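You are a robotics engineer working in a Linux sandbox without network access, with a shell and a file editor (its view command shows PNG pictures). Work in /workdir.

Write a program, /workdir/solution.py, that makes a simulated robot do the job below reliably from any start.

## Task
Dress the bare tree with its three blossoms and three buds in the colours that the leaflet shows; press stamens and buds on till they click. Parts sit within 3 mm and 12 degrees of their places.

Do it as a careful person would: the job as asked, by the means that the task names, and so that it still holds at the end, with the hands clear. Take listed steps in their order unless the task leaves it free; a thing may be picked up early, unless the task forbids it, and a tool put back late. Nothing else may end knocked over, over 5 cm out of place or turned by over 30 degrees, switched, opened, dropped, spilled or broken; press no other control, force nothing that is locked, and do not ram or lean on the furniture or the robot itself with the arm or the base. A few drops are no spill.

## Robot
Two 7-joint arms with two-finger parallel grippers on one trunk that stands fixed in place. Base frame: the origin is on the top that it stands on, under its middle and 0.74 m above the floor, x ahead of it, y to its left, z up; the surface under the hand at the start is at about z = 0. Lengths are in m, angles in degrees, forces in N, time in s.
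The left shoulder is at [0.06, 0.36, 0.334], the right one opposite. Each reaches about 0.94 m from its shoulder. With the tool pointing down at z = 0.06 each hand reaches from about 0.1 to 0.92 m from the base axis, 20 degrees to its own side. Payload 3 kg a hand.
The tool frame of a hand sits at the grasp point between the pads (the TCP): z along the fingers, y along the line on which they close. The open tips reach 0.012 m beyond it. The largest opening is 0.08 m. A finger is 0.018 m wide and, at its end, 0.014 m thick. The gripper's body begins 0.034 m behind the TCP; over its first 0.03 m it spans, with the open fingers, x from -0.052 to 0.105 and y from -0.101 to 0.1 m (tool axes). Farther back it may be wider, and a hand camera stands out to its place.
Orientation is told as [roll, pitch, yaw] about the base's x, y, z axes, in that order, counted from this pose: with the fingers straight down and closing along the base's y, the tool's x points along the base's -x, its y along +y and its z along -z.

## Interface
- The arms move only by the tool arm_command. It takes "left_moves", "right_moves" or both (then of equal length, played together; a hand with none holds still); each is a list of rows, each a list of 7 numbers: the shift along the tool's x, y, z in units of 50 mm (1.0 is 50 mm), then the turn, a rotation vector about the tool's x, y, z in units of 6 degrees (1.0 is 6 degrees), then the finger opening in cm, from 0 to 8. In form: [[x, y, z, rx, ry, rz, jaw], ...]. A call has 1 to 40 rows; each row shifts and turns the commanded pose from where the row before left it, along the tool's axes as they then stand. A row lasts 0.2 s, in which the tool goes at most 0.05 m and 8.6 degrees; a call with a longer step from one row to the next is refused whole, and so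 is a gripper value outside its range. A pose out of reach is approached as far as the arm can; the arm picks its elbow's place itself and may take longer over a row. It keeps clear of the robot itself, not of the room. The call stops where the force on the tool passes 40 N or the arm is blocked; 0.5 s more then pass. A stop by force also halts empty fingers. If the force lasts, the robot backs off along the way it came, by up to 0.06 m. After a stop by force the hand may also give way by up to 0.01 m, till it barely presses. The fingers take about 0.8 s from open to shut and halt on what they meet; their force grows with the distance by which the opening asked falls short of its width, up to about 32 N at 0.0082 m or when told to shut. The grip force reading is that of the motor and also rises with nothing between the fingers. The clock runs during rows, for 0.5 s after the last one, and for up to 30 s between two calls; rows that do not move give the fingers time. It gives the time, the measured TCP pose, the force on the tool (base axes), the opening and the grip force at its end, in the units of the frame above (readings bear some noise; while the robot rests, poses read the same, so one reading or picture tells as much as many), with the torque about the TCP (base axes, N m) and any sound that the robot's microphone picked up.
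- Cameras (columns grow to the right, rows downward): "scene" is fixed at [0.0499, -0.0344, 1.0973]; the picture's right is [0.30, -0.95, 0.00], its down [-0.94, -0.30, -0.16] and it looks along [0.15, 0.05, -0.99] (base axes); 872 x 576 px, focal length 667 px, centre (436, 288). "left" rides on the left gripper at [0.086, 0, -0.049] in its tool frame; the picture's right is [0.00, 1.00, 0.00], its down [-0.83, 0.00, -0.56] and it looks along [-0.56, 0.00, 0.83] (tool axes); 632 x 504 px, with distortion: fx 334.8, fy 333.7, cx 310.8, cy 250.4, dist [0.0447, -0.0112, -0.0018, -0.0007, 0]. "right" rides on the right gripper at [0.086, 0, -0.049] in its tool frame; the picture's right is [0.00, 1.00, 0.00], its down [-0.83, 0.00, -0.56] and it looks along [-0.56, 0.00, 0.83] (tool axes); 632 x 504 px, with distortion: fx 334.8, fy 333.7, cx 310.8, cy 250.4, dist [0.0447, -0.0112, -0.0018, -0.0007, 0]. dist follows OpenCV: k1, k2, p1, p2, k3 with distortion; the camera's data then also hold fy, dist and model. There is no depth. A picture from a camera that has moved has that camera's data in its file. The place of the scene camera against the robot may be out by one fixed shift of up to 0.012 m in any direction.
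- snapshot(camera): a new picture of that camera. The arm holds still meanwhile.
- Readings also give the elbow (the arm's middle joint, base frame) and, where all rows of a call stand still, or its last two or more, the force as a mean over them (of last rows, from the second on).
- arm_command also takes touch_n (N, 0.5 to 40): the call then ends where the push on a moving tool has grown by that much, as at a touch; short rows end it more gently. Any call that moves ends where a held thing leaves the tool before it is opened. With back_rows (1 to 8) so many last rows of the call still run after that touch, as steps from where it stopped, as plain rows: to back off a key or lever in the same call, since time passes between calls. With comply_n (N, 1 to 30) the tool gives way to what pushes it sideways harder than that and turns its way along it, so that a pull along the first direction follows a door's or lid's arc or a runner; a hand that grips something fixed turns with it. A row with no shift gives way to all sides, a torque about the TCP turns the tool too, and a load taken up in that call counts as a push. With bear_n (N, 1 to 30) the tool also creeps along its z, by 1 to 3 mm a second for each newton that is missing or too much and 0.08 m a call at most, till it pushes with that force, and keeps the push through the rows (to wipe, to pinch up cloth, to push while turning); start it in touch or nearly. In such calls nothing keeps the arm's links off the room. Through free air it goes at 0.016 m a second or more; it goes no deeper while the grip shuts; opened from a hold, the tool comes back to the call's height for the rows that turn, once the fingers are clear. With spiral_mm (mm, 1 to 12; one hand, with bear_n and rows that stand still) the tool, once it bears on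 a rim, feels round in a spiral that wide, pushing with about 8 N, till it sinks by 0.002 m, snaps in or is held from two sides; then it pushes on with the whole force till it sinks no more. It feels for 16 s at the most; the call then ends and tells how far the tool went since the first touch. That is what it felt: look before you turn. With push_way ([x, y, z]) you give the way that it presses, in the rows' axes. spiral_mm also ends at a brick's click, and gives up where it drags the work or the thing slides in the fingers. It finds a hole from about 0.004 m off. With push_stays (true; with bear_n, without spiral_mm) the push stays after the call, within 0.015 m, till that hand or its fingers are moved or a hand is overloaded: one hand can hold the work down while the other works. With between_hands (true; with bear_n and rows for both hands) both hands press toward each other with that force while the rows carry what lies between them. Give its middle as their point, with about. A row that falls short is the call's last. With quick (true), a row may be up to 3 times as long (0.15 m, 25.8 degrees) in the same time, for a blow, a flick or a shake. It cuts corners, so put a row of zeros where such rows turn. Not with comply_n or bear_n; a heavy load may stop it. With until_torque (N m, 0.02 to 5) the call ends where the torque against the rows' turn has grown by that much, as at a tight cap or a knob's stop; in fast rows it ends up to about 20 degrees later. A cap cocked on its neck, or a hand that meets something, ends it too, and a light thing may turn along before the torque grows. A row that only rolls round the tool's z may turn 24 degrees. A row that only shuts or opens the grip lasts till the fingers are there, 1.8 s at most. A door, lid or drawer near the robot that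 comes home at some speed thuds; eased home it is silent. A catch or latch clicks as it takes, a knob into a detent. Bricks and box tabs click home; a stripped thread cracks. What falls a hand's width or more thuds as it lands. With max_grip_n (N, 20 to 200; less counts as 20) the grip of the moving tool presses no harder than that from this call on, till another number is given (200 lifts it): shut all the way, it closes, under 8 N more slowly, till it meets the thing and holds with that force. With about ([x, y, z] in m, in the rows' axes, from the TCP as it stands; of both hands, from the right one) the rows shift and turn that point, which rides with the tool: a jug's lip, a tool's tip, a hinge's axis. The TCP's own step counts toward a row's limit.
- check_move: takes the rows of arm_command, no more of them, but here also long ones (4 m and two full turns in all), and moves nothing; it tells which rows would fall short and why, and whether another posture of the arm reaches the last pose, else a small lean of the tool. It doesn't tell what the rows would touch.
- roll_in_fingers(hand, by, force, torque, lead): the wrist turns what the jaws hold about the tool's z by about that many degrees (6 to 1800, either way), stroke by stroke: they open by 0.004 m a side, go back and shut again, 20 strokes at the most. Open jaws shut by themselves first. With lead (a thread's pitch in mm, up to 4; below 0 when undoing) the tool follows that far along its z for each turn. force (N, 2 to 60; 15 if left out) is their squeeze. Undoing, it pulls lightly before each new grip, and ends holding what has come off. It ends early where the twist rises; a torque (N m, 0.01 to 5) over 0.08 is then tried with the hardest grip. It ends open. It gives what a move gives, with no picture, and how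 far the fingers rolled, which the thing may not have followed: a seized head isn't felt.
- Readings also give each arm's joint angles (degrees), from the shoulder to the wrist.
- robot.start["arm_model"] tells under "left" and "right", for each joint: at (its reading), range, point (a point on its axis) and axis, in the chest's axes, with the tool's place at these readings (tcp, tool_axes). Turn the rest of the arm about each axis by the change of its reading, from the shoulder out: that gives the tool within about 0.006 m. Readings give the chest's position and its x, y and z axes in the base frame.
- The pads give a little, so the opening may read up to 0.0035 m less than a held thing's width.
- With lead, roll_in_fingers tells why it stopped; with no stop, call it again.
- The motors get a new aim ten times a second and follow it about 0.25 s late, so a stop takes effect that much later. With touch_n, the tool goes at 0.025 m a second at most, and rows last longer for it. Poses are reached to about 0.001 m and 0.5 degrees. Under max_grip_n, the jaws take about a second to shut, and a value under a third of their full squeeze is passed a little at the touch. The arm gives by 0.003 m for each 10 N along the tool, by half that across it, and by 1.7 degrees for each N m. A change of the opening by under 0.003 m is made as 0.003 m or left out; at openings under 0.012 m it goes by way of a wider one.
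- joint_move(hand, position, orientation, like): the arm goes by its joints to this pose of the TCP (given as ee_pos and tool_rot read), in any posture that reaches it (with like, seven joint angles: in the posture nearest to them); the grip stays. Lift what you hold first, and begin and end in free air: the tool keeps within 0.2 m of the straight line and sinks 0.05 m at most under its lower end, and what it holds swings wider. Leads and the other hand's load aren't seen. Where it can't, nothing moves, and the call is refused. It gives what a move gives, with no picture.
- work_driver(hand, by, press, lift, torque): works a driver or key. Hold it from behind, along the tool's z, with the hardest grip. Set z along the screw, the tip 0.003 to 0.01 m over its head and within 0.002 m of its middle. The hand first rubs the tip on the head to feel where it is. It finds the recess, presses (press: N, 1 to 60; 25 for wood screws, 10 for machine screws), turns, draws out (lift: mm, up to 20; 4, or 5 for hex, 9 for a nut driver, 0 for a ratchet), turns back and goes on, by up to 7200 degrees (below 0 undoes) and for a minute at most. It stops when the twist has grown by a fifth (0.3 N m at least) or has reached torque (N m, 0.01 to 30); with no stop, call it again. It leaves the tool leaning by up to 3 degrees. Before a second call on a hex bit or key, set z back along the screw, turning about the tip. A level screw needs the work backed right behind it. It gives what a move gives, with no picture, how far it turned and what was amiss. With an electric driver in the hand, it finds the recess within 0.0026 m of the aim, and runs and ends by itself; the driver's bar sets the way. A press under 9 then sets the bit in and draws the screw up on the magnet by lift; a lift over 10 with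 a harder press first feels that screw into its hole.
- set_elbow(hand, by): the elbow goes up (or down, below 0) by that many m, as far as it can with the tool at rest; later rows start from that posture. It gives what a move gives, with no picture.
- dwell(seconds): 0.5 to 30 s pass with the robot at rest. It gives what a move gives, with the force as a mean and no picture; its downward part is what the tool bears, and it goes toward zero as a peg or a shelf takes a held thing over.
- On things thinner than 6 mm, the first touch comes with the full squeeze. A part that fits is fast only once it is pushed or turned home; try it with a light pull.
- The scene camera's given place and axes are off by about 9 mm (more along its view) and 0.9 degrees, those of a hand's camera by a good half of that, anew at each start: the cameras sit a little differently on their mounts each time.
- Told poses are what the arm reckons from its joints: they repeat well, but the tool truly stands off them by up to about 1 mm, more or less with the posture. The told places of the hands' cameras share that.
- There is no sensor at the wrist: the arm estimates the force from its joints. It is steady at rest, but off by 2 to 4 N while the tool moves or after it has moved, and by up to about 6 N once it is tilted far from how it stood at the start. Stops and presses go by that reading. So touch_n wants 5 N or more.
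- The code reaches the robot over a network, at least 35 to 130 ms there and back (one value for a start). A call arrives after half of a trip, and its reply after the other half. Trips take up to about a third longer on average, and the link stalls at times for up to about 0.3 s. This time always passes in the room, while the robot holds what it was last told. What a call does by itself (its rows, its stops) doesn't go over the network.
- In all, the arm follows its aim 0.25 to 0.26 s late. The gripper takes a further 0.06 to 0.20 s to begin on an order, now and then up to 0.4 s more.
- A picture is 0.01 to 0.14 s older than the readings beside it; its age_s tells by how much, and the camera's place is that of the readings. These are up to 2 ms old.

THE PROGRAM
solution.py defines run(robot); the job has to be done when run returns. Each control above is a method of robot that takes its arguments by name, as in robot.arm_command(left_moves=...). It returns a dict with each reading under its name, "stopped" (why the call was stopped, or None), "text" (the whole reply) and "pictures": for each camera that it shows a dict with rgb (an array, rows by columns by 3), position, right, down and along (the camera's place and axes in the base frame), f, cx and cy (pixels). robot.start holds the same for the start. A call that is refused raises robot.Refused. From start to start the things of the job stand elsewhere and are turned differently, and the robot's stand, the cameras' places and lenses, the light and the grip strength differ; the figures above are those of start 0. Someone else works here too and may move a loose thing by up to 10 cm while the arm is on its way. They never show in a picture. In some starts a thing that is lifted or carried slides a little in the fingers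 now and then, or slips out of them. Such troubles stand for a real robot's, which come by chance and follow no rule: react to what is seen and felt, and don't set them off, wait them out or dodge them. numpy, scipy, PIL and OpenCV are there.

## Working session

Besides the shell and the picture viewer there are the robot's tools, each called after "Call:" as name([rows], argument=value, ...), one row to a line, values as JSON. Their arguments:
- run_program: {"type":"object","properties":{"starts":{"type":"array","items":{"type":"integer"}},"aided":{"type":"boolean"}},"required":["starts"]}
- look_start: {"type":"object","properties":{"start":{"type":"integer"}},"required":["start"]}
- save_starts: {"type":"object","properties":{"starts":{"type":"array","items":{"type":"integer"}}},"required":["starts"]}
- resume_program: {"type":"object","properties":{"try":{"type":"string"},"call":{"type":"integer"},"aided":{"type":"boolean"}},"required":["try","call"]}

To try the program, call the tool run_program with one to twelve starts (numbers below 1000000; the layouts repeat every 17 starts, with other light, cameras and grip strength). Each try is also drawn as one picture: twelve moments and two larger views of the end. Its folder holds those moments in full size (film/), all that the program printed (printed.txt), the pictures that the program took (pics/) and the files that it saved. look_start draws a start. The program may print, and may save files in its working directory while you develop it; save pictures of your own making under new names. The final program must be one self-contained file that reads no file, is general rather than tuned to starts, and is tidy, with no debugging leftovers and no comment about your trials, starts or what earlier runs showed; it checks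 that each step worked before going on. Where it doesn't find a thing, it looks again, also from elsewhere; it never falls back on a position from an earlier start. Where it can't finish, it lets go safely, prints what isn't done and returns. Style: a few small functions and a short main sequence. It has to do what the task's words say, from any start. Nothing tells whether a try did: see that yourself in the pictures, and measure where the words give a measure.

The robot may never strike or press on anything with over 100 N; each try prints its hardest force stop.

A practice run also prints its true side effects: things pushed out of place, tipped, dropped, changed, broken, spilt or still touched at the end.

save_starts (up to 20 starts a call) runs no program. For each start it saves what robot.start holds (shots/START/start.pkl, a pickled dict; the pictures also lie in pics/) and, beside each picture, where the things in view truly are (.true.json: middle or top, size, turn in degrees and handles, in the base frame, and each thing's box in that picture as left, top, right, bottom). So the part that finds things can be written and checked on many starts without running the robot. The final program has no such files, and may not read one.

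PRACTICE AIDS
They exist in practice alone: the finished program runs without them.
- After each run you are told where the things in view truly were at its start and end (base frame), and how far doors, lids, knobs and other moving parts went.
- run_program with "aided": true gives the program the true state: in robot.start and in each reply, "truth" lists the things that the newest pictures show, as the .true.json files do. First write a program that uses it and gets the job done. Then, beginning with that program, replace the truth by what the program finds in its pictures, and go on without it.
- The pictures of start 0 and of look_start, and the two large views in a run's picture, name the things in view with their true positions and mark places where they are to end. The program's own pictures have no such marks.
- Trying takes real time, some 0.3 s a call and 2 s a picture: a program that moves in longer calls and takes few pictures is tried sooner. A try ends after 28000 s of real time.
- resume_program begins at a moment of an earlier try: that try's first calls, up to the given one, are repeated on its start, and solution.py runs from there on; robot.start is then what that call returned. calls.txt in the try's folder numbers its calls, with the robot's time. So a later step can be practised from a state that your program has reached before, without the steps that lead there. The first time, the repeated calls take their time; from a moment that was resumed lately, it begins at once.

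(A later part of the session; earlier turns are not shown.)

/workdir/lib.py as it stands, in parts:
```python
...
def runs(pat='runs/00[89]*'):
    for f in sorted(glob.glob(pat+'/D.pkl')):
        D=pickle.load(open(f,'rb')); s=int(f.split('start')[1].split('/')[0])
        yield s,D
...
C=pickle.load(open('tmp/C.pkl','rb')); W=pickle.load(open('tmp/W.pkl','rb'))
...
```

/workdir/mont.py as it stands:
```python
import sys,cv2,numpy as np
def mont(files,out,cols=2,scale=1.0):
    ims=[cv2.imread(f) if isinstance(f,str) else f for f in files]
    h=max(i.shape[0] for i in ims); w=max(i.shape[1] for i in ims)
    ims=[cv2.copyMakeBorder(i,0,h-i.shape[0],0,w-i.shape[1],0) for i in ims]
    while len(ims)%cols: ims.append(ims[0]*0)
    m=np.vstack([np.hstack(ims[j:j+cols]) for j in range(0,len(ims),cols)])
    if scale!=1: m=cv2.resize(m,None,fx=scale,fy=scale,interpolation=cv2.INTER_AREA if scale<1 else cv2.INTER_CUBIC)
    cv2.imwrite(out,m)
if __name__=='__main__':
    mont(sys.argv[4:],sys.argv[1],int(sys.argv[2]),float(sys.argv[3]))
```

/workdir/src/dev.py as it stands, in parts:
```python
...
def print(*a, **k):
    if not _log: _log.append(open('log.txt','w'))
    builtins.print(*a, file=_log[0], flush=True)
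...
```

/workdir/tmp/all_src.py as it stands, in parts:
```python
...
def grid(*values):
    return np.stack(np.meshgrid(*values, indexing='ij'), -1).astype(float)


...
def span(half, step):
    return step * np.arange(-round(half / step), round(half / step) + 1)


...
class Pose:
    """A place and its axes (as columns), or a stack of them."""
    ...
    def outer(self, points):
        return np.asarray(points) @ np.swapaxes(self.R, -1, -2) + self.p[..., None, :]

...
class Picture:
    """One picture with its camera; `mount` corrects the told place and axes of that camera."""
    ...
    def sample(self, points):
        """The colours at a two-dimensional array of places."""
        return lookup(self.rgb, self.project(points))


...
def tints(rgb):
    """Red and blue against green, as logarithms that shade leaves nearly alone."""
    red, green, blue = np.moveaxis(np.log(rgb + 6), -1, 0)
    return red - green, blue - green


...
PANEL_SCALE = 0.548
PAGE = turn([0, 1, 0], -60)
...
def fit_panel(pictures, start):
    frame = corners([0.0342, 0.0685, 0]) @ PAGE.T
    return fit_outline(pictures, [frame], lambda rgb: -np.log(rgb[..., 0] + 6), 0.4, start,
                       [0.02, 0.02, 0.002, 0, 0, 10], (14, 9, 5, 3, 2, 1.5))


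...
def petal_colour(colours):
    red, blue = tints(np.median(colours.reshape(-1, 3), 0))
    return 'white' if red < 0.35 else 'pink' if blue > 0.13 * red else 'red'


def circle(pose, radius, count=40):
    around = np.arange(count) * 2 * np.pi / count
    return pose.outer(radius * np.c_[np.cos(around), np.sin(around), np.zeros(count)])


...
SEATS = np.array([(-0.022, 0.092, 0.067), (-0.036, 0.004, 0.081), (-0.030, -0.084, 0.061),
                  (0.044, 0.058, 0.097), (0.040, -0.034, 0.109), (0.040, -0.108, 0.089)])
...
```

```bash
cd /workdir && cat runs/007_start0/printed.txt | cut -c1-260 | head -70; ls runs/007_start0/pics | head -40
```

```text
go right [ 0.42 -0.45  0.3 ] err [-0.9 -0.6 -0.1] ang 0.2 F [-0.9, -0.4, -1.1] w 0.0801 None J [-5.8, -29.7, -8.2, 152.9, -4.7, 56.7, -10.5] []
go left [0.43 0.13 0.3 ] err [-0.5 -0.1 -0.4] ang 0.2 F [-0.8, 0.2, 3.3] w 0.072 None J [23.9, -17.8, 7.6, 142.8, 2.7, 54.7, 29.5] []
WALK [0.4288, 0.1328, 0.2901] [0.0, 0.0, 0.0]
WALK [0.4287, 0.133, 0.2999] [0.0, 0.0, -0.1]
WALK [0.4288, 0.1331, 0.2903] [0.0, 0.0, -0.1]
WALK [0.4287, 0.1329, 0.3002] [0.0, 0.0, -0.1]
WALK [0.4286, 0.1329, 0.2896] [0.0, 0.0, -0.1]
WALK [0.4288, 0.1328, 0.3] [0.0, 0.0, -0.1]
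WALK [0.4287, 0.1331, 0.2902] [0.0, 0.0, -0.1]
WALK [0.4286, 0.133, 0.3005] [0.0, 0.0, -0.1]
go left [0.43 0.13 0.06] err [ 0.3  0.4 -0.9] ang 0.1 F [0.1, 0.7, 2.2] w 0.072 None J [23.6, 16.0, 6.5, 148.9, -6.8, 15.3, 36.4] []
go left [0.43 0.13 0.03] err [ 0.8 -0.4 -0.3] ang 0.1 F [-0.7, -0.8, 2.3] w 0.072 None J [25.3, 21.5, 4.5, 147.5, -8.6, 11.1, 37.9] []
GRIP 0 0.0549 31.6 [0.4296, 0.1327, 0.0297] [-1.5, -1.2, 2.4] None
TRUTH shut [('large ', [0.429, 0.133, 0.018], 166.0, 0)]
go left [0.43 0.13 0.07] err [-0.3  0.   0.3] ang 0.1 F [-0.9, -2.3, 0.5] w 0.0549 None J [23.2, 13.9, 7.3, 149.4, -6.0, 16.9, 35.8] []
go left [0.43 0.33 0.07] err [ 0.4 -0.4  0.2] ang 0.1 F [-1.3, -3.2, 1.6] w 0.0549 None J [1.7, 7.6, 2.2, 160.7, -1.4, 11.8, 5.1] []
TRUTH carry [('large ', [0.428, 0.333, 0.059], 166.0, 0)]
go left [0.43 0.13 0.07] err [-0.7 -0.3  0.3] ang 0.1 F [0.3, -1.3, 1.9] w 0.0549 None J [23.1, 13.9, 7.3, 149.5, -5.9, 16.7, 35.9] []
TRUTH carry [('large ', [0.428, 0.133, 0.059], 166.0, 0)]
go left [0.43 0.33 0.07] err [-0.1  1.4  0.4] ang 0.1 F [-1.1, -1.7, 0.2] w 0.0549 None J [1.5, 7.5, 2.1, 160.8, -1.3, 11.7, 4.8] []
TRUTH carry [('large ', [0.428, 0.335, 0.059], 166.0, 0)]
go left [0.43 0.13 0.07] err [ 0.6 -1.  -0.5] ang 0.3 F [-0.6, 1.9, -0.7] w 0.0546 None J [23.4, 14.2, 7.0, 149.1, -6.4, 17.0, 36.5] []
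TRUTH carry [('large ', [0.429, 0.133, 0.058], 174.0, 0)]
go left [0.43 0.33 0.07] err [-0.2  0.  -0.2] ang 0.1 F [-1.1, 0.3, 1.3] w 0.0546 None J [1.7, 7.6, 2.1, 160.8, -1.5, 11.6, 5.4] []
TRUTH carry [('large ', [0.428, 0.333, 0.058], 174.0, 0)]
go left [0.43 0.13 0.07] err [ 0.  -0.1 -0.7] ang 0.1 F [-1.1, -2.1, 0.2] w 0.0546 None J [23.3, 14.1, 7.1, 149.3, -6.1, 16.8, 36.2] []
TRUTH carry [('large ', [0.428, 0.134, 0.058], 174.0, 0)]
go left [0.43 0.13 0.03] err [1.  0.8 0.4] ang 0.2 F [0.7, -1.2, 1.0] w 0.0546 None J [25.0, 21.2, 4.7, 147.7, -8.7, 11.2, 38.1] []
GRIP 7.2 0.0717 0.1 [0.4299, 0.1338, 0.0315] [-0.3, 1.1, 0.3] None
go left [0.43 0.13 0.3 ] err [-1.4  0.   0.3] ang 0.2 F [0.0, -2.8, 2.0] w 0.0717 None J [21.6, -18.1, 9.8, 142.8, 3.7, 54.9, 28.6] []
go left [0.42 0.35 0.33] err [ 0.7 -0.6  0.3] ang 0.3 F [-0.9, -2.2, 2.6] w 0.0717 None J [10.9, -33.9, -8.5, 151.2, -5.4, 62.4, 6.5] []
go right [ 0.45 -0.3   0.25] err [ 0.4 -0.4  0. ] ang 0.4 F [-2.3, -2.3, 1.0] w 0.0353 None J [1.3, -19.8, 6.9, 152.7, 3.1, 47.3, 17.8] []
go right [ 0.45 -0.3   0.05] err [1.3 0.6 0.4] ang 0.2 F [-1.2, 1.0, 0.2] w 0.0353 None J [1.8, 14.3, 4.9, 155.4, -5.8, 10.3, 24.3] []
go right [ 0.45 -0.3   0.02] err [-0.4 -0.1 -0.5] ang 0.2 F [0.8, 0.6, -0.5] w 0.0353 None J [4.2, 19.9, 2.1, 154.1, -7.9, 6.2, 25.9] []
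TRUTH open [('stamen', [0.451, -0.305, 0.016], -102.0, 90), ('flower', [0.495, -0.285, 0.019], -97.0, 90)]
GRIP 0 0.0129 32.3 [0.4508, -0.3056, 0.0232] [-0.3, 0.7, -1.2] None
TRUTH shut [('stamen', [0.45, -0.306, 0.016], -102.0, 90), ('flower', [0.495, -0.285, 0.019], -97.0, 90)]
go right [ 0.45 -0.3   0.06] err [0.2 0.2 0.3] ang 0.1 F [0.7, 0.2, -1.8] w 0.0129 None J [1.8, 12.1, 5.0, 155.9, -5.7, 12.1, 24.1] []
go right [ 0.47 -0.45  0.06] err [ 0.1  0.7 -0.3] ang 0.1 F [-0.5, -0.6, -1.2] w 0.0129 None J [-15.1, 14.5, 2.2, 151.5, -2.9, 14.0, 1.8] []
go right [ 0.52 -0.58  0.06] err [-0.3 -0.1 -0.5] ang 0.8 F [-0.9, 0.6, 1.6] w 0.0129 None J [-60.8, 28.1, 31.3, 132.9, -32.7, 26.4, -157.0] []
go right [ 0.52 -0.58  0.01] err [ 0.2 -0.3  0.1] ang 0.4 F [-2.6, 0.0, 2.5] w 0.0129 None J [-57.0, 34.8, 26.2, 130.2, -40.7, 22.8, -151.9] []
GRIP 3.5 0.035 0.1 [0.5202, -0.581, 0.015] [-2.1, -1.0, 2.1] None
TRUTH laid [('stamen', [0.521, -0.579, 0.007], 66.0, 90)]
go right [ 0.52 -0.58  0.06] err [-0.8  0.6  0.3] ang 0.4 F [-0.9, -1.2, 0.7] w 0.035 None J [-62.0, 28.3, 32.5, 133.0, -34.7, 26.6, -156.3] []
go right [ 0.52 -0.58  0.06] err [ 0.7 -0.7  0.5] ang 0.4 F [-1.4, -0.5, 2.5] w 0.035 None J [-42.7, 24.4, 15.1, 133.9, -15.0, 23.4, -74.9] []
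go right [ 0.52 -0.58  0.07] err [ 0.3 -0.2  0.6] ang 0.2 F [1.0, -0.8, -1.8] w 0.035 None J [-24.0, 47.8, -1.9, 88.1, 0.9, 94.2, -1.1] []
go right [ 0.52 -0.58  0.03] err [ 0.2 -0.2 -0.8] ang 0.2 F [0.3, -2.6, -0.6] w 0.035 None J [-24.0, 52.0, -1.9, 86.5, 1.0, 91.6, -1.1] []
TRUTH tilt [('stamen', [0.521, -0.579, 0.007], 66.0, 90)]
go right [ 0.52 -0.58  0.02] err [0.4 0.1 0.6] ang 0.7 F [-0.6, 0.1, -0.1] w 0.035 None J [-23.7, 53.8, -1.9, 85.4, 0.6, 91.1, -1.1] []
GRIP 0 0.0129 32.0 [0.5238, -0.5816, 0.0169] [-0.5, 0.2, -0.1] None
TRUTH tiltshut [('stamen', [0.52, -0.581, 0.007], 65.0, 90)]
go right [ 0.52 -0.58  0.07] err [-1.1  0.3 -0.6] ang 0.3 F [0.3, -1.7, 1.2] w 0.0129 None J [-23.8, 47.5, -2.1, 88.7, 1.0, 93.6, -1.2] []
go right [ 0.52 -0.58  0.07] err [ 0.1 -0.7  1.1] ang 0.2 F [-1.1, -2.0, -0.2] w 0.0129 None J [-28.1, 26.2, 3.4, 147.2, 4.2, -21.3, -4.7] []
TRUTH turned [('stamen', [0.532, -0.586, 0.062], 138.0, 12)]
go right [ 0.52 -0.58  0.03] err [ 0.1  0.6 -0.7] ang 0.3 F [-0.8, -0.1, -0.5] w 0.0129 None J [-28.7, 32.8, 3.7, 144.9, 3.3, -25.9, -4.3] []
go right [ 0.52 -0.58  0.01] err [-0.8  0.1  2.7] ang 0.1 F [-1.1, 0.3, 1.5] w 0.0129 stopped in row 10 (right hand): the force on the tool changed by as much as was asked; the commanded pose now lies on the row's line, as far along as the tool got J [-28.8, 3
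TRUTH stood [('stamen', [0.531, -0.586, 0.012], 138.0, 12)]
GRIP 3.5 0.035 0.0 [0.5229, -0.5817, 0.0171] [-1.2, 0.2, 1.3] None
TRUTH stoodrel [('stamen', [0.527, -0.584, 0.011], 137.0, 0)]
go right [ 0.52 -0.58  0.08] err [0.8 0.2 0. ] ang 0.1 F [-1.4, -2.9, -0.5] w 0.035 None J [-28.5, 24.6, 3.6, 147.8, 3.3, -20.4, -4.1] []
go right [ 0.52 -0.58  0.08] err [ 0.3 -0.5  0. ] ang 0.4 F [-0.1, -1.6, 0.5] w 0.035 None J [-34.8, 21.6, 8.4, 133.9, -7.6, 25.2, -20.4] []
TRUTH standing [('stamen', [0.527, -0.584, 0.011], 137.0, 0)]
go right [ 0.53 -0.58  0.06] err [-0.1  0.1 -0.2] ang 0.4 F [0.2, -2.0, 1.1] w 0.035 None J [-34.1, 24.4, 7.5, 132.8, -8.2, 23.2, -19.3] []
go right [ 0.53 -0.58  0.02] err [0.1 0.1 0.1] ang 0.2 F [-0.5, -1.5, 1.7] w 0.035 None J [-33.3, 30.4, 6.3, 131.1, -9.5, 19.0, -19.0] []
TRUTH around [('stamen', [0.527, -0.584, 0.011], 137.0, 0)]
GRIP 0 0.0126 32.1 [0.527, -0.5836, 0.021] [-1.0, -1.6, 2.0] None
TRUTH held [('stamen', [0.527, -0.584, 0.011], 137.0, 0)]
OFF [  0.   0. -21.]
go right [ 0.53 -0.58  0.22] err [-1.1  0.1  0.6] ang 0.2 F [-0.5, -1.4, 0.1] w 0.0126 None J [-36.3, 3.6, 10.7, 132.2, -1.1, 44.2, -24.9] []
go right [ 0.29 -0.21  0.22] err [ 1.2 -0.6 -0.5] ang 0.4 F [0.2, -1.7, -0.2] w 0.0126 None J [4.5, -49.2, 35.2, 173.5, 32.1, 54.4, 9.2] []
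000_left.json
000_left.png
000_right.json
000_right.png
000_scene.json
000_scene.png
016_left.json
016_left.png
019_left.json
019_left.png
022_left.json
022_left.png
024_left.json
024_left.png
026_left.json
026_left.png
029_left.json
029_left.png
031_left.json
031_left.png
041_right.json
041_right.png
043_right.json
043_right.png
050_right.json
050_right.png
056_right.json
056_right.png
060_right.json
060_right.png
063_right.json
063_right.png
067_right.json
067_right.png
069_right.json
069_right.png
072_right.json
072_right.png
076_right.json
076_right.png
```

```bash
cd /workdir && sed -n 70,140p runs/007_start0/printed.txt | cut -c1-330; python - <<'E'
import pickle,numpy as np
L=pickle.load(open('tmp/layouts.pkl','rb'))
for s in range(12,17):
    tr=[t for t in L[s] if 'board' in t['name']][0]
    print(s,'board',tr['centre'][:2],' | '.join(f"{t['name'][0].upper() if t['name'][0]!='s' else t['name'][:2]} {t['centre'][0]:.2f},{t['centre'][1]:.2f},{t['tilt']}" for t in sorted(L[s],key=lambda t:t['name']) if t['name'] in('large petal ring','small petal ring','stamen','flower bud')))
E
ls runs/013_start21; cat runs/013_start21/printed.txt | head
```

```text
go right [ 0.29 -0.21  0.22] err [ 1.2 -0.6 -0.5] ang 0.4 F [0.2, -1.7, -0.2] w 0.0126 None J [4.5, -49.2, 35.2, 173.5, 32.1, 54.4, 9.2] []
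go right [ 0.29 -0.21  0.16] err [0.2 0.3 0.4] ang 0.5 F [-1.9, -1.9, -0.4] w 0.0126 None J [-13.4, -49.0, 63.5, 173.9, 59.6, 52.0, -6.8] []
TRUTH above [('stamen', [0.291, -0.214, 0.149], 135.0, 0)]
PUSH 0.003 [-0.2  0.9 -2.4] [-1.0, -0.3, 1.3] None ['truth', 'pictures'] None
PUSH 0.006 [-0.1  0.4 -6.4] [-1.6, -3.1, 1.2] None ['truth', 'pictures'] None
PUSH 0.009 [-0.2  0.4 -7.4] [-2.9, -3.6, 4.0] None ['truth', 'pictures'] None
PUSH 0.012 [-0.4  0.5 -8.3] [-5.6, -6.4, 12.0] None ['heard', 'truth', 'pictures'] None
PUSH 0.015 [-0.1  0.6 -8.3] [-8.0, -7.7, 21.7] None ['truth', 'pictures'] None
PUSH 0.018 [-0.1  0.7 -9.2] [-6.6, -8.9, 30.3] None ['truth', 'pictures'] None
TRUTH pushed [('stamen', [0.291, -0.214, 0.136], 135.0, 1)]
GRIP 3.5 0.0347 0.1 [0.2899, -0.2134, 0.1453] [0.4, -1.0, 1.3] None
TRUTH rel [('stamen', [0.29, -0.214, 0.136], 136.0, 0)]
go right [ 0.29 -0.21  0.24] err [ 0.8 -0.5 -7.9] ang 0.1 F [-1.5, -0.3, 1.0] w 0.0347 None J [-11.4, -62.1, 50.5, 170.4, 47.2, 68.6, -3.5] []
TRUTH done []
go right [ 0.45 -0.3   0.25] err [-0.9  0.5 -1.5] ang 0.2 F [-0.1, -1.2, -0.9] w 0.0347 None J [-45.3, -32.8, 54.7, 151.3, 33.1, 54.2, -16.4] []
go right [ 0.49 -0.28  0.25] err [ 0.1  0.1 -0.2] ang 0.2 F [-0.7, 0.1, -0.4] w 0.0398 None J [-54.0, -24.9, 63.2, 143.5, 28.5, 52.1, -4.3] []
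go right [ 0.49 -0.28  0.05] err [ 0.6 -1.4 -0.2] ang 0.4 F [-0.4, 0.4, 0.6] w 0.0398 None J [-116.6, -28.8, 134.8, 142.9, 52.7, 25.6, -20.7] []
go right [ 0.49 -0.28  0.02] err [-0.2  0.2  0.3] ang 0.6 F [-1.8, -2.5, 1.0] w 0.0398 None J [-120.6, -32.8, 140.5, 141.1, 59.3, 23.1, -25.7] []
TRUTH open [('flower', [0.496, -0.285, 0.019], -97.0, 90)]
GRIP 0 0.0196 32.2 [0.4948, -0.2848, 0.0238] [-1.8, -2.5, 1.1] None
TRUTH shut [('flower', [0.496, -0.285, 0.019], -97.0, 90)]
go right [ 0.49 -0.28  0.06] err [-0.2 -0.1 -0.2] ang 0.2 F [-1.7, -1.3, 0.0] w 0.0196 None J [-114.9, -26.9, 132.9, 143.9, 50.1, 25.7, -18.7] []
go right [ 0.47 -0.45  0.06] err [ 0.2  0.2 -0.3] ang 0.3 F [-1.8, -1.3, -0.7] w 0.0196 None J [-132.9, -25.8, 130.1, 147.3, 53.1, 24.7, -42.9] []
go right [ 0.52 -0.58  0.06] err [0.5 0.3 0.3] ang 0.4 F [-1.8, 0.4, 0.6] w 0.0196 None J [-163.6, -30.5, 142.3, 132.1, 40.8, 28.9, -209.2] []
go right [ 0.52 -0.58  0.01] err [ 1.3  1.3 35. ] ang 0.8 F [-0.8, -2.1, -0.2] w 0.0196 None J [-163.4, -32.4, 142.9, 131.4, 41.3, 28.1, -208.8] []
GRIP 4 0.0395 0.1 [0.5213, -0.5785, 0.0499] [-0.8, -3.2, 0.7] None
TRUTH laid [('flower', [0.478, -0.558, 0.011], 64.0, 90)]
go right [ 0.52 -0.58  0.06] err [ 0.   0.1 -0.2] ang 0.2 F [-0.5, 0.5, -1.1] w 0.0395 None J [-162.9, -30.8, 141.8, 132.1, 40.6, 28.8, -208.9] []
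go right [ 0.52 -0.58  0.06] err [-0.3  0.1  0.6] ang 0.6 F [-2.0, -0.1, 0.1] w 0.0395 None J [-143.0, -45.6, 121.6, 129.4, 63.9, 43.0, -127.3] []
go right [ 0.52 -0.58  0.07] err [-0.6  0.  -0.8] ang 0.7 F [-0.9, -1.8, 1.1] w 0.0395 None J [-160.2, -73.2, 117.3, 85.5, 43.2, 108.7, -30.5] []
go right [ 0.52 -0.58  0.03] err [1.  0.  0.2] ang 0.4 F [0.5, -1.4, 2.4] w 0.0395 None J [-162.1, -76.0, 119.6, 83.4, 45.3, 107.0, -30.2] []
TRUTH tilt [('flower', [0.478, -0.558, 0.011], 64.0, 90)]
go right [ 0.52 -0.58  0.02] err [-0.4  0.1 -0.1] ang 0.3 F [-1.0, 0.3, -0.9] w 0.0395 None J [-162.7, -77.2, 120.5, 83.0, 46.4, 106.1, -29.7] []
GRIP 0 0.0 25.1 [0.5213, -0.5808, 0.0165] [-0.9, 0.2, -1.0] None
TRUTH tiltshut [('flower', [0.478, -0.558, 0.011], 64.0, 90)]
go right [ 0.52 -0.58  0.07] err [ 0.1  0.9 -0.4] ang 0.4 F [-1.1, -1.2, -1.1] w 0.0 None J [-160.0, -73.0, 117.2, 85.9, 43.6, 108.5, -31.0] []
go right [ 0.52 -0.58  0.07] err [-0.4 -1.  -0.1] ang 0.1 F [-0.8, -0.2, -0.3] w 0.0 None J [-126.6, -60.7, 113.4, 137.3, 118.9, 40.1, -74.8] []
TRUTH turned []
go right [ 0.52 -0.58  0.03] err [-0.4 -0.1  0. ] ang 0.2 F [-2.1, -1.7, -0.3] w 0.0 None J [-128.9, -64.4, 117.3, 135.2, 124.0, 40.7, -76.5] []
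go right [ 0.52 -0.58  0.01] err [ 0.5 -0.2  1. ] ang 0.2 F [-3.3, -0.5, 2.5] w 0.0 None J [-130.1, -66.8, 119.4, 133.7, 126.8, 41.1, -77.3] []
TRUTH stood [('flower', [0.478, -0.558, 0.011], 64.0, 90)]
GRIP 4 0.04 0.0 [0.5222, -0.581, 0.0155] [-2.3, -0.3, 3.0] None
TRUTH stoodrel [('flower', [0.478, -0.558, 0.011], 64.0, 90)]
go right [ 0.52 -0.58  0.08] err [-0.5  0.6 -0.2] ang 0.2 F [-1.8, -0.1, 0.0] w 0.04 None J [-125.5, -59.7, 112.1, 138.0, 117.0, 40.1, -73.7] []
go right [ 0.52 -0.58  0.08] err [-0.1 -1.1  0. ] ang 0.2 F [-1.3, -0.3, 0.7] w 0.04 None J [-132.4, -61.3, 108.3, 128.1, 75.9, 59.0, -72.0] []
TRUTH standing []
go right [ 0.48 -0.56  0.06] err [ 0.6  0.5 -0.7] ang 0.3 F [-1.4, -1.0, -1.2] w 0.04 None J [-127.0, -59.3, 109.3, 136.7, 80.2, 55.3, -75.5] []
go right [ 0.48 -0.56  0.02] err [-0.3  0.1  0.5] ang 0.5 F [-1.1, -1.4, -0.4] w 0.04 None J [-131.3, -62.2, 115.5, 134.2, 84.8, 53.5, -77.0] []
TRUTH around [('flower', [0.478, -0.558, 0.011], 64.0, 90)]
GRIP 0 0.0202 32.2 [0.4776, -0.5581, 0.0188] [-1.6, -1.4, 0.3] None
TRUTH held [('flower', [0.479, -0.558, 0.01], 84.0, 89)]
OFF [  1.4   0.  -18.8]
go right [ 0.48 -0.56  0.22] err [ 0.2  0.5 -0.1] ang 0.3 F [-1.2, -1.1, -0.3] w 0.0199 None J [-113.1, -54.4, 82.8, 137.4, 59.9, 69.1, -66.9] []
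go right [ 0.36 -0.24  0.22] err [-2.5 -0.3 -1.8] ang 0.3 F [-2.7, -1.2, 0.0] w 0.0199 None J [-40.2, -67.3, 67.3, 161.8, 61.4, 75.2, -22.9] []
go right [ 0.36 -0.24  0.17] err [1.  0.2 0. ] ang 0.3 F [-2.2, -0.5, 3.8] w 0.0199 None J [-43.1, -63.3, 77.6, 163.1, 70.3, 67.8, -25.5] []
TRUTH above [('flower', [0.362, -0.237, 0.159], 83.0, 90)]
PUSH 0.003 [ 1.4  0.5 -0.8] [-1.8, -1.4, 7.1] None ['truth', 'pictures'] None
PUSH 0.006 [ 1.7  0.7 -1. ] [-2.7, -1.2, 16.1] None ['truth', 'pictures'] None
PUSH 0.009 [ 3.2  0.7 -1.8] [0.8, 1.6, 20.3] None ['truth', 'pictures'] None
PUSH 0.012 [ 3.9  0.6 -2.7] [3.0, 1.9, 23.9] None ['truth', 'pictures'] None
PUSH 0.015 [ 5.5  0.7 -5.1] [9.2, -0.9, 25.6] None ['truth', 'pictures'] None
PUSH 0.018 [ 6.1  0.6 -6.8] [11.7, -1.0, 28.3] None ['truth', 'pictures'] None
TRUTH pushed [('flower', [0.367, -0.237, 0.153], 155.0, 57)]
GRIP 4 0.0398 0.1 [0.3649, -0.2372, 0.1563] [-3.0, 0.3, 1.2] None
TRUTH rel []
go right [ 0.36 -0.24  0.24] err [ -4.2  -0.6 -10.9] ang 0.6 F [-0.9, 0.2, -1.6] w 0.0398 None J [-39.8, -67.0, 64.8, 161.3, 58.9, 76.5, -22.3] []
TRUTH done []
go right [ 0.45 -0.3   0.25] err [0.3 0.4 0. ] ang 0.4 F [0.1, -1.7, 0.2] w 0.0398 None J [-63.5, -55.0, 68.9, 148.2, 54.1, 71.0, -32.2] []
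calls.txt
film
film.png
log.txt
pics
printed.txt
probe.pkl
solution.pyTraceback (most recent call last):
  File "<stdin>", line 4, in <module>
IndexError: list index out of range
```

```bash
cd /workdir && python - <<'E'
import cv2,glob,numpy as np
fs=sorted(glob.glob('runs/007_start0/pics/0[1-9]*.png'))
ims=[cv2.resize(cv2.imread(f),None,fx=0.5,fy=0.5,interpolation=cv2.INTER_AREA) for f in fs]
for im,f in zip(ims,fs): cv2.putText(im,f[-13:-4],(3,14),0,0.5,(0,255,255))
while len(ims)%4: ims.append(ims[0]*0)
cv2.imwrite('tmp/m.png',np.vstack([np.hstack(ims[i:i+4]) for i in range(0,len(ims),4)]))
E
```

```text
(no output)
```

View /workdir/tmp/m.png

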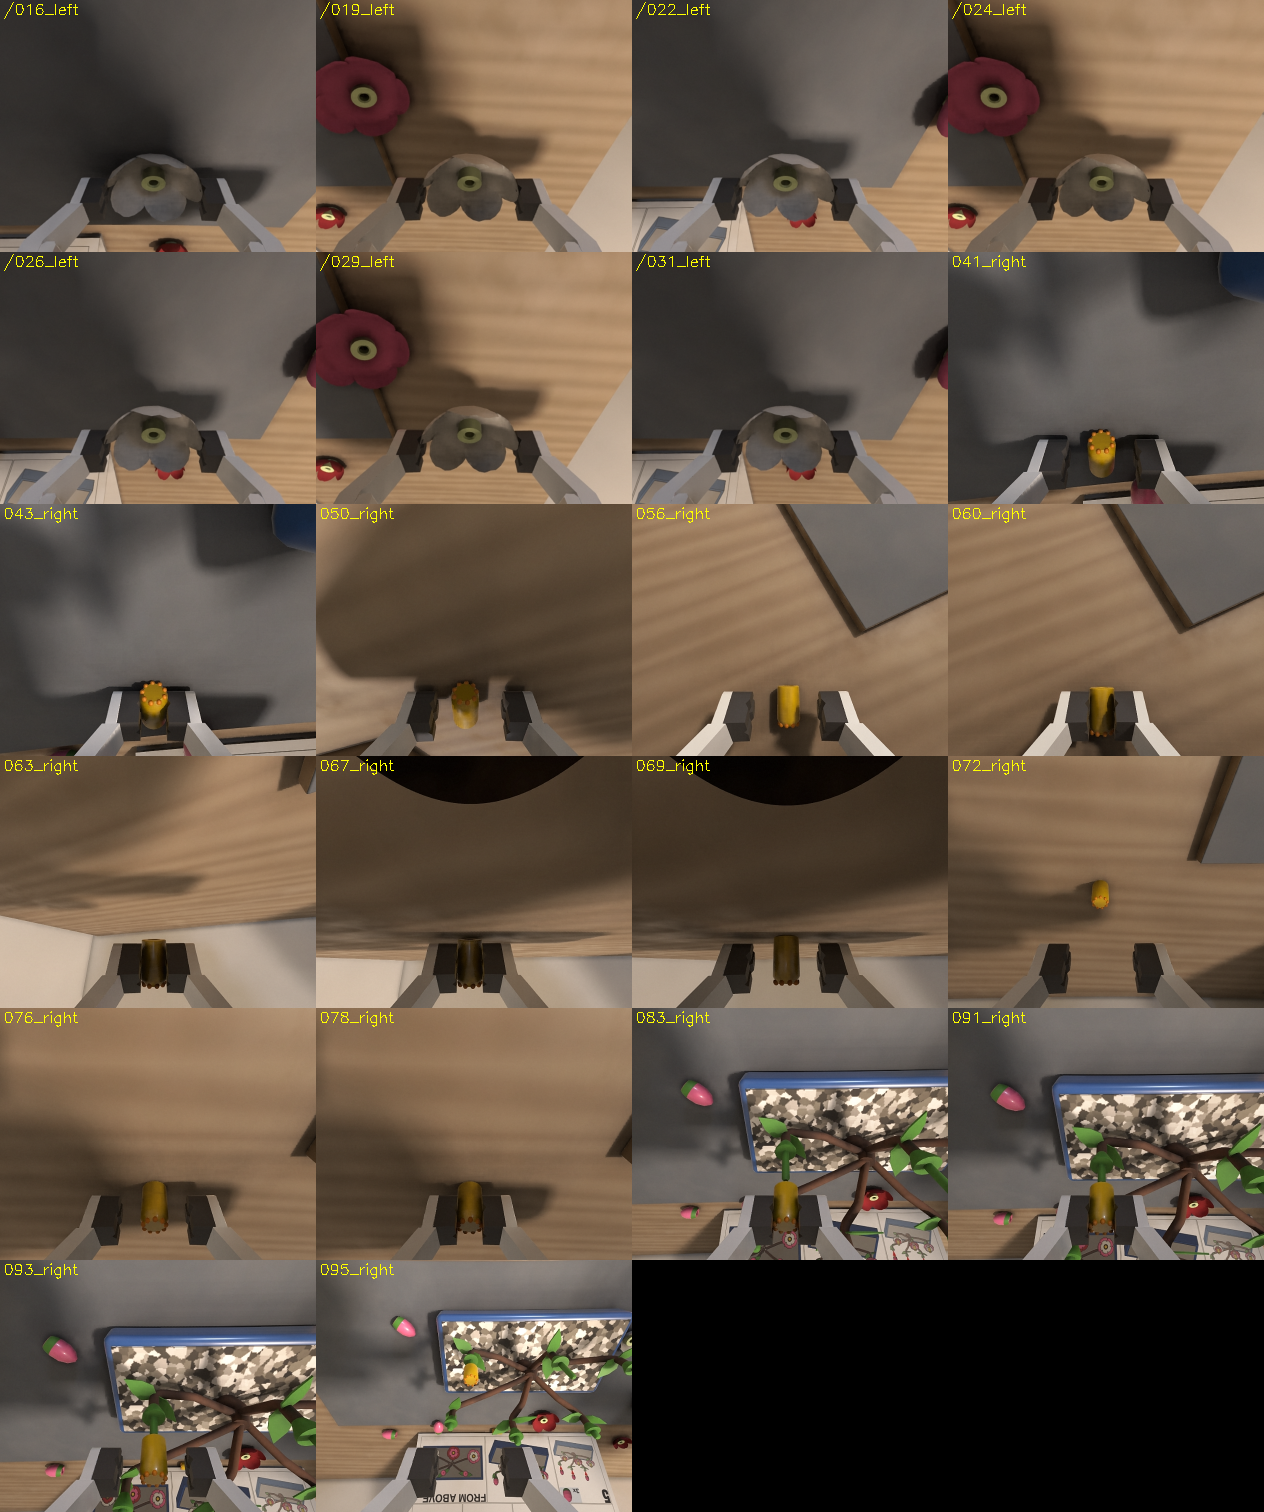

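```bash
cd /workdir && cat > t.py <<'E'
from lib import *
rows=[]
for s,D in runs():
    d=[d for d in D if d['tag']=='leaf']
    if not d: print(s,'no leaf'); continue
    p=Picture(d[0]['pic'],C[s,d[0]['h']][0],W[s]['g'][d[0]['h']])
    panel,sup=fit_panel([p],Pose(*W[s]['panel']))
    page=panel@Pose(np.zeros(3),PAGE)
    out=[]
    for r in (0.0235,0.0125):
        for seat in SEATS[:3]:
            c=page@Pose(seat*[1,1,0]*PANEL_SCALE,np.eye(3))
            col=p.sample(circle(c,r*PANEL_SCALE)[None])
            t=tints(np.median(col.reshape(-1,3),0))
            out.append(f'{petal_colour(col)[0]} {t[0]:.2f},{t[1]:.2f}')
    print(s,round(sup,2),' | '.join(out))
    v=p.sample(page.outer(grid(span(0.036,0.0003)[::-1],span(0.07,0.0003)[::-1],[0])[:,:,0]))
    rows.append(np.clip(v[...,::-1]*1.3,0,255).astype(np.uint8))
cv2.imwrite('tmp/m.png',np.vstack([np.hstack(rows[i:i+2]) for i in (0,2)]))
E
python t.py
```

```text
17 1.0 p 0.52,0.11 | r 0.67,-0.02 | w 0.04,-0.06 | w 0.05,-0.08 | p 0.70,0.22 | r 0.77,-0.04
23 1.0 p 0.46,0.18 | r 0.61,0.06 | w -0.00,-0.02 | w -0.02,-0.00 | p 0.64,0.30 | r 0.74,-0.00
103 0.99 p 0.53,0.14 | r 0.64,-0.01 | w 0.02,-0.05 | w 0.03,-0.06 | p 0.69,0.25 | r 0.77,-0.03
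121 1.0 p 0.54,0.13 | r 0.65,-0.03 | w 0.03,-0.05 | w 0.04,-0.07 | p 0.70,0.23 | r 0.77,-0.05
139 1.0 p 0.51,0.09 | r 0.67,-0.05 | w 0.04,-0.07 | w 0.04,-0.09 | p 0.71,0.21 | r 0.76,-0.06
157 1.0 p 0.59,0.12 | r 0.72,-0.03 | w 0.03,-0.06 | w 0.07,-0.07 | p 0.73,0.24 | r 0.83,-0.05
175 1.0 p 0.56,0.12 | r 0.63,-0.03 | w 0.06,-0.08 | w 0.06,-0.10 | p 0.70,0.20 | r 0.75,-0.04
194 1.0 p 0.53,0.13 | r 0.64,-0.02 | w 0.04,-0.08 | w 0.03,-0.08 | p 0.68,0.22 | r 0.73,-0.06
212 1.0 p 0.57,0.10 | r 0.66,-0.03 | w 0.05,-0.08 | w 0.07,-0.11 | p 0.71,0.19 | r 0.77,-0.06
230 1.0 p 0.52,0.08 | r 0.65,-0.03 | w 0.04,-0.08 | w 0.05,-0.09 | p 0.70,0.21 | r 0.76,-0.06
248 1.0 p 0.53,0.09 | r 0.63,-0.03 | w 0.06,-0.08 | w 0.06,-0.08 | p 0.70,0.22 | r 0.73,-0.05
```

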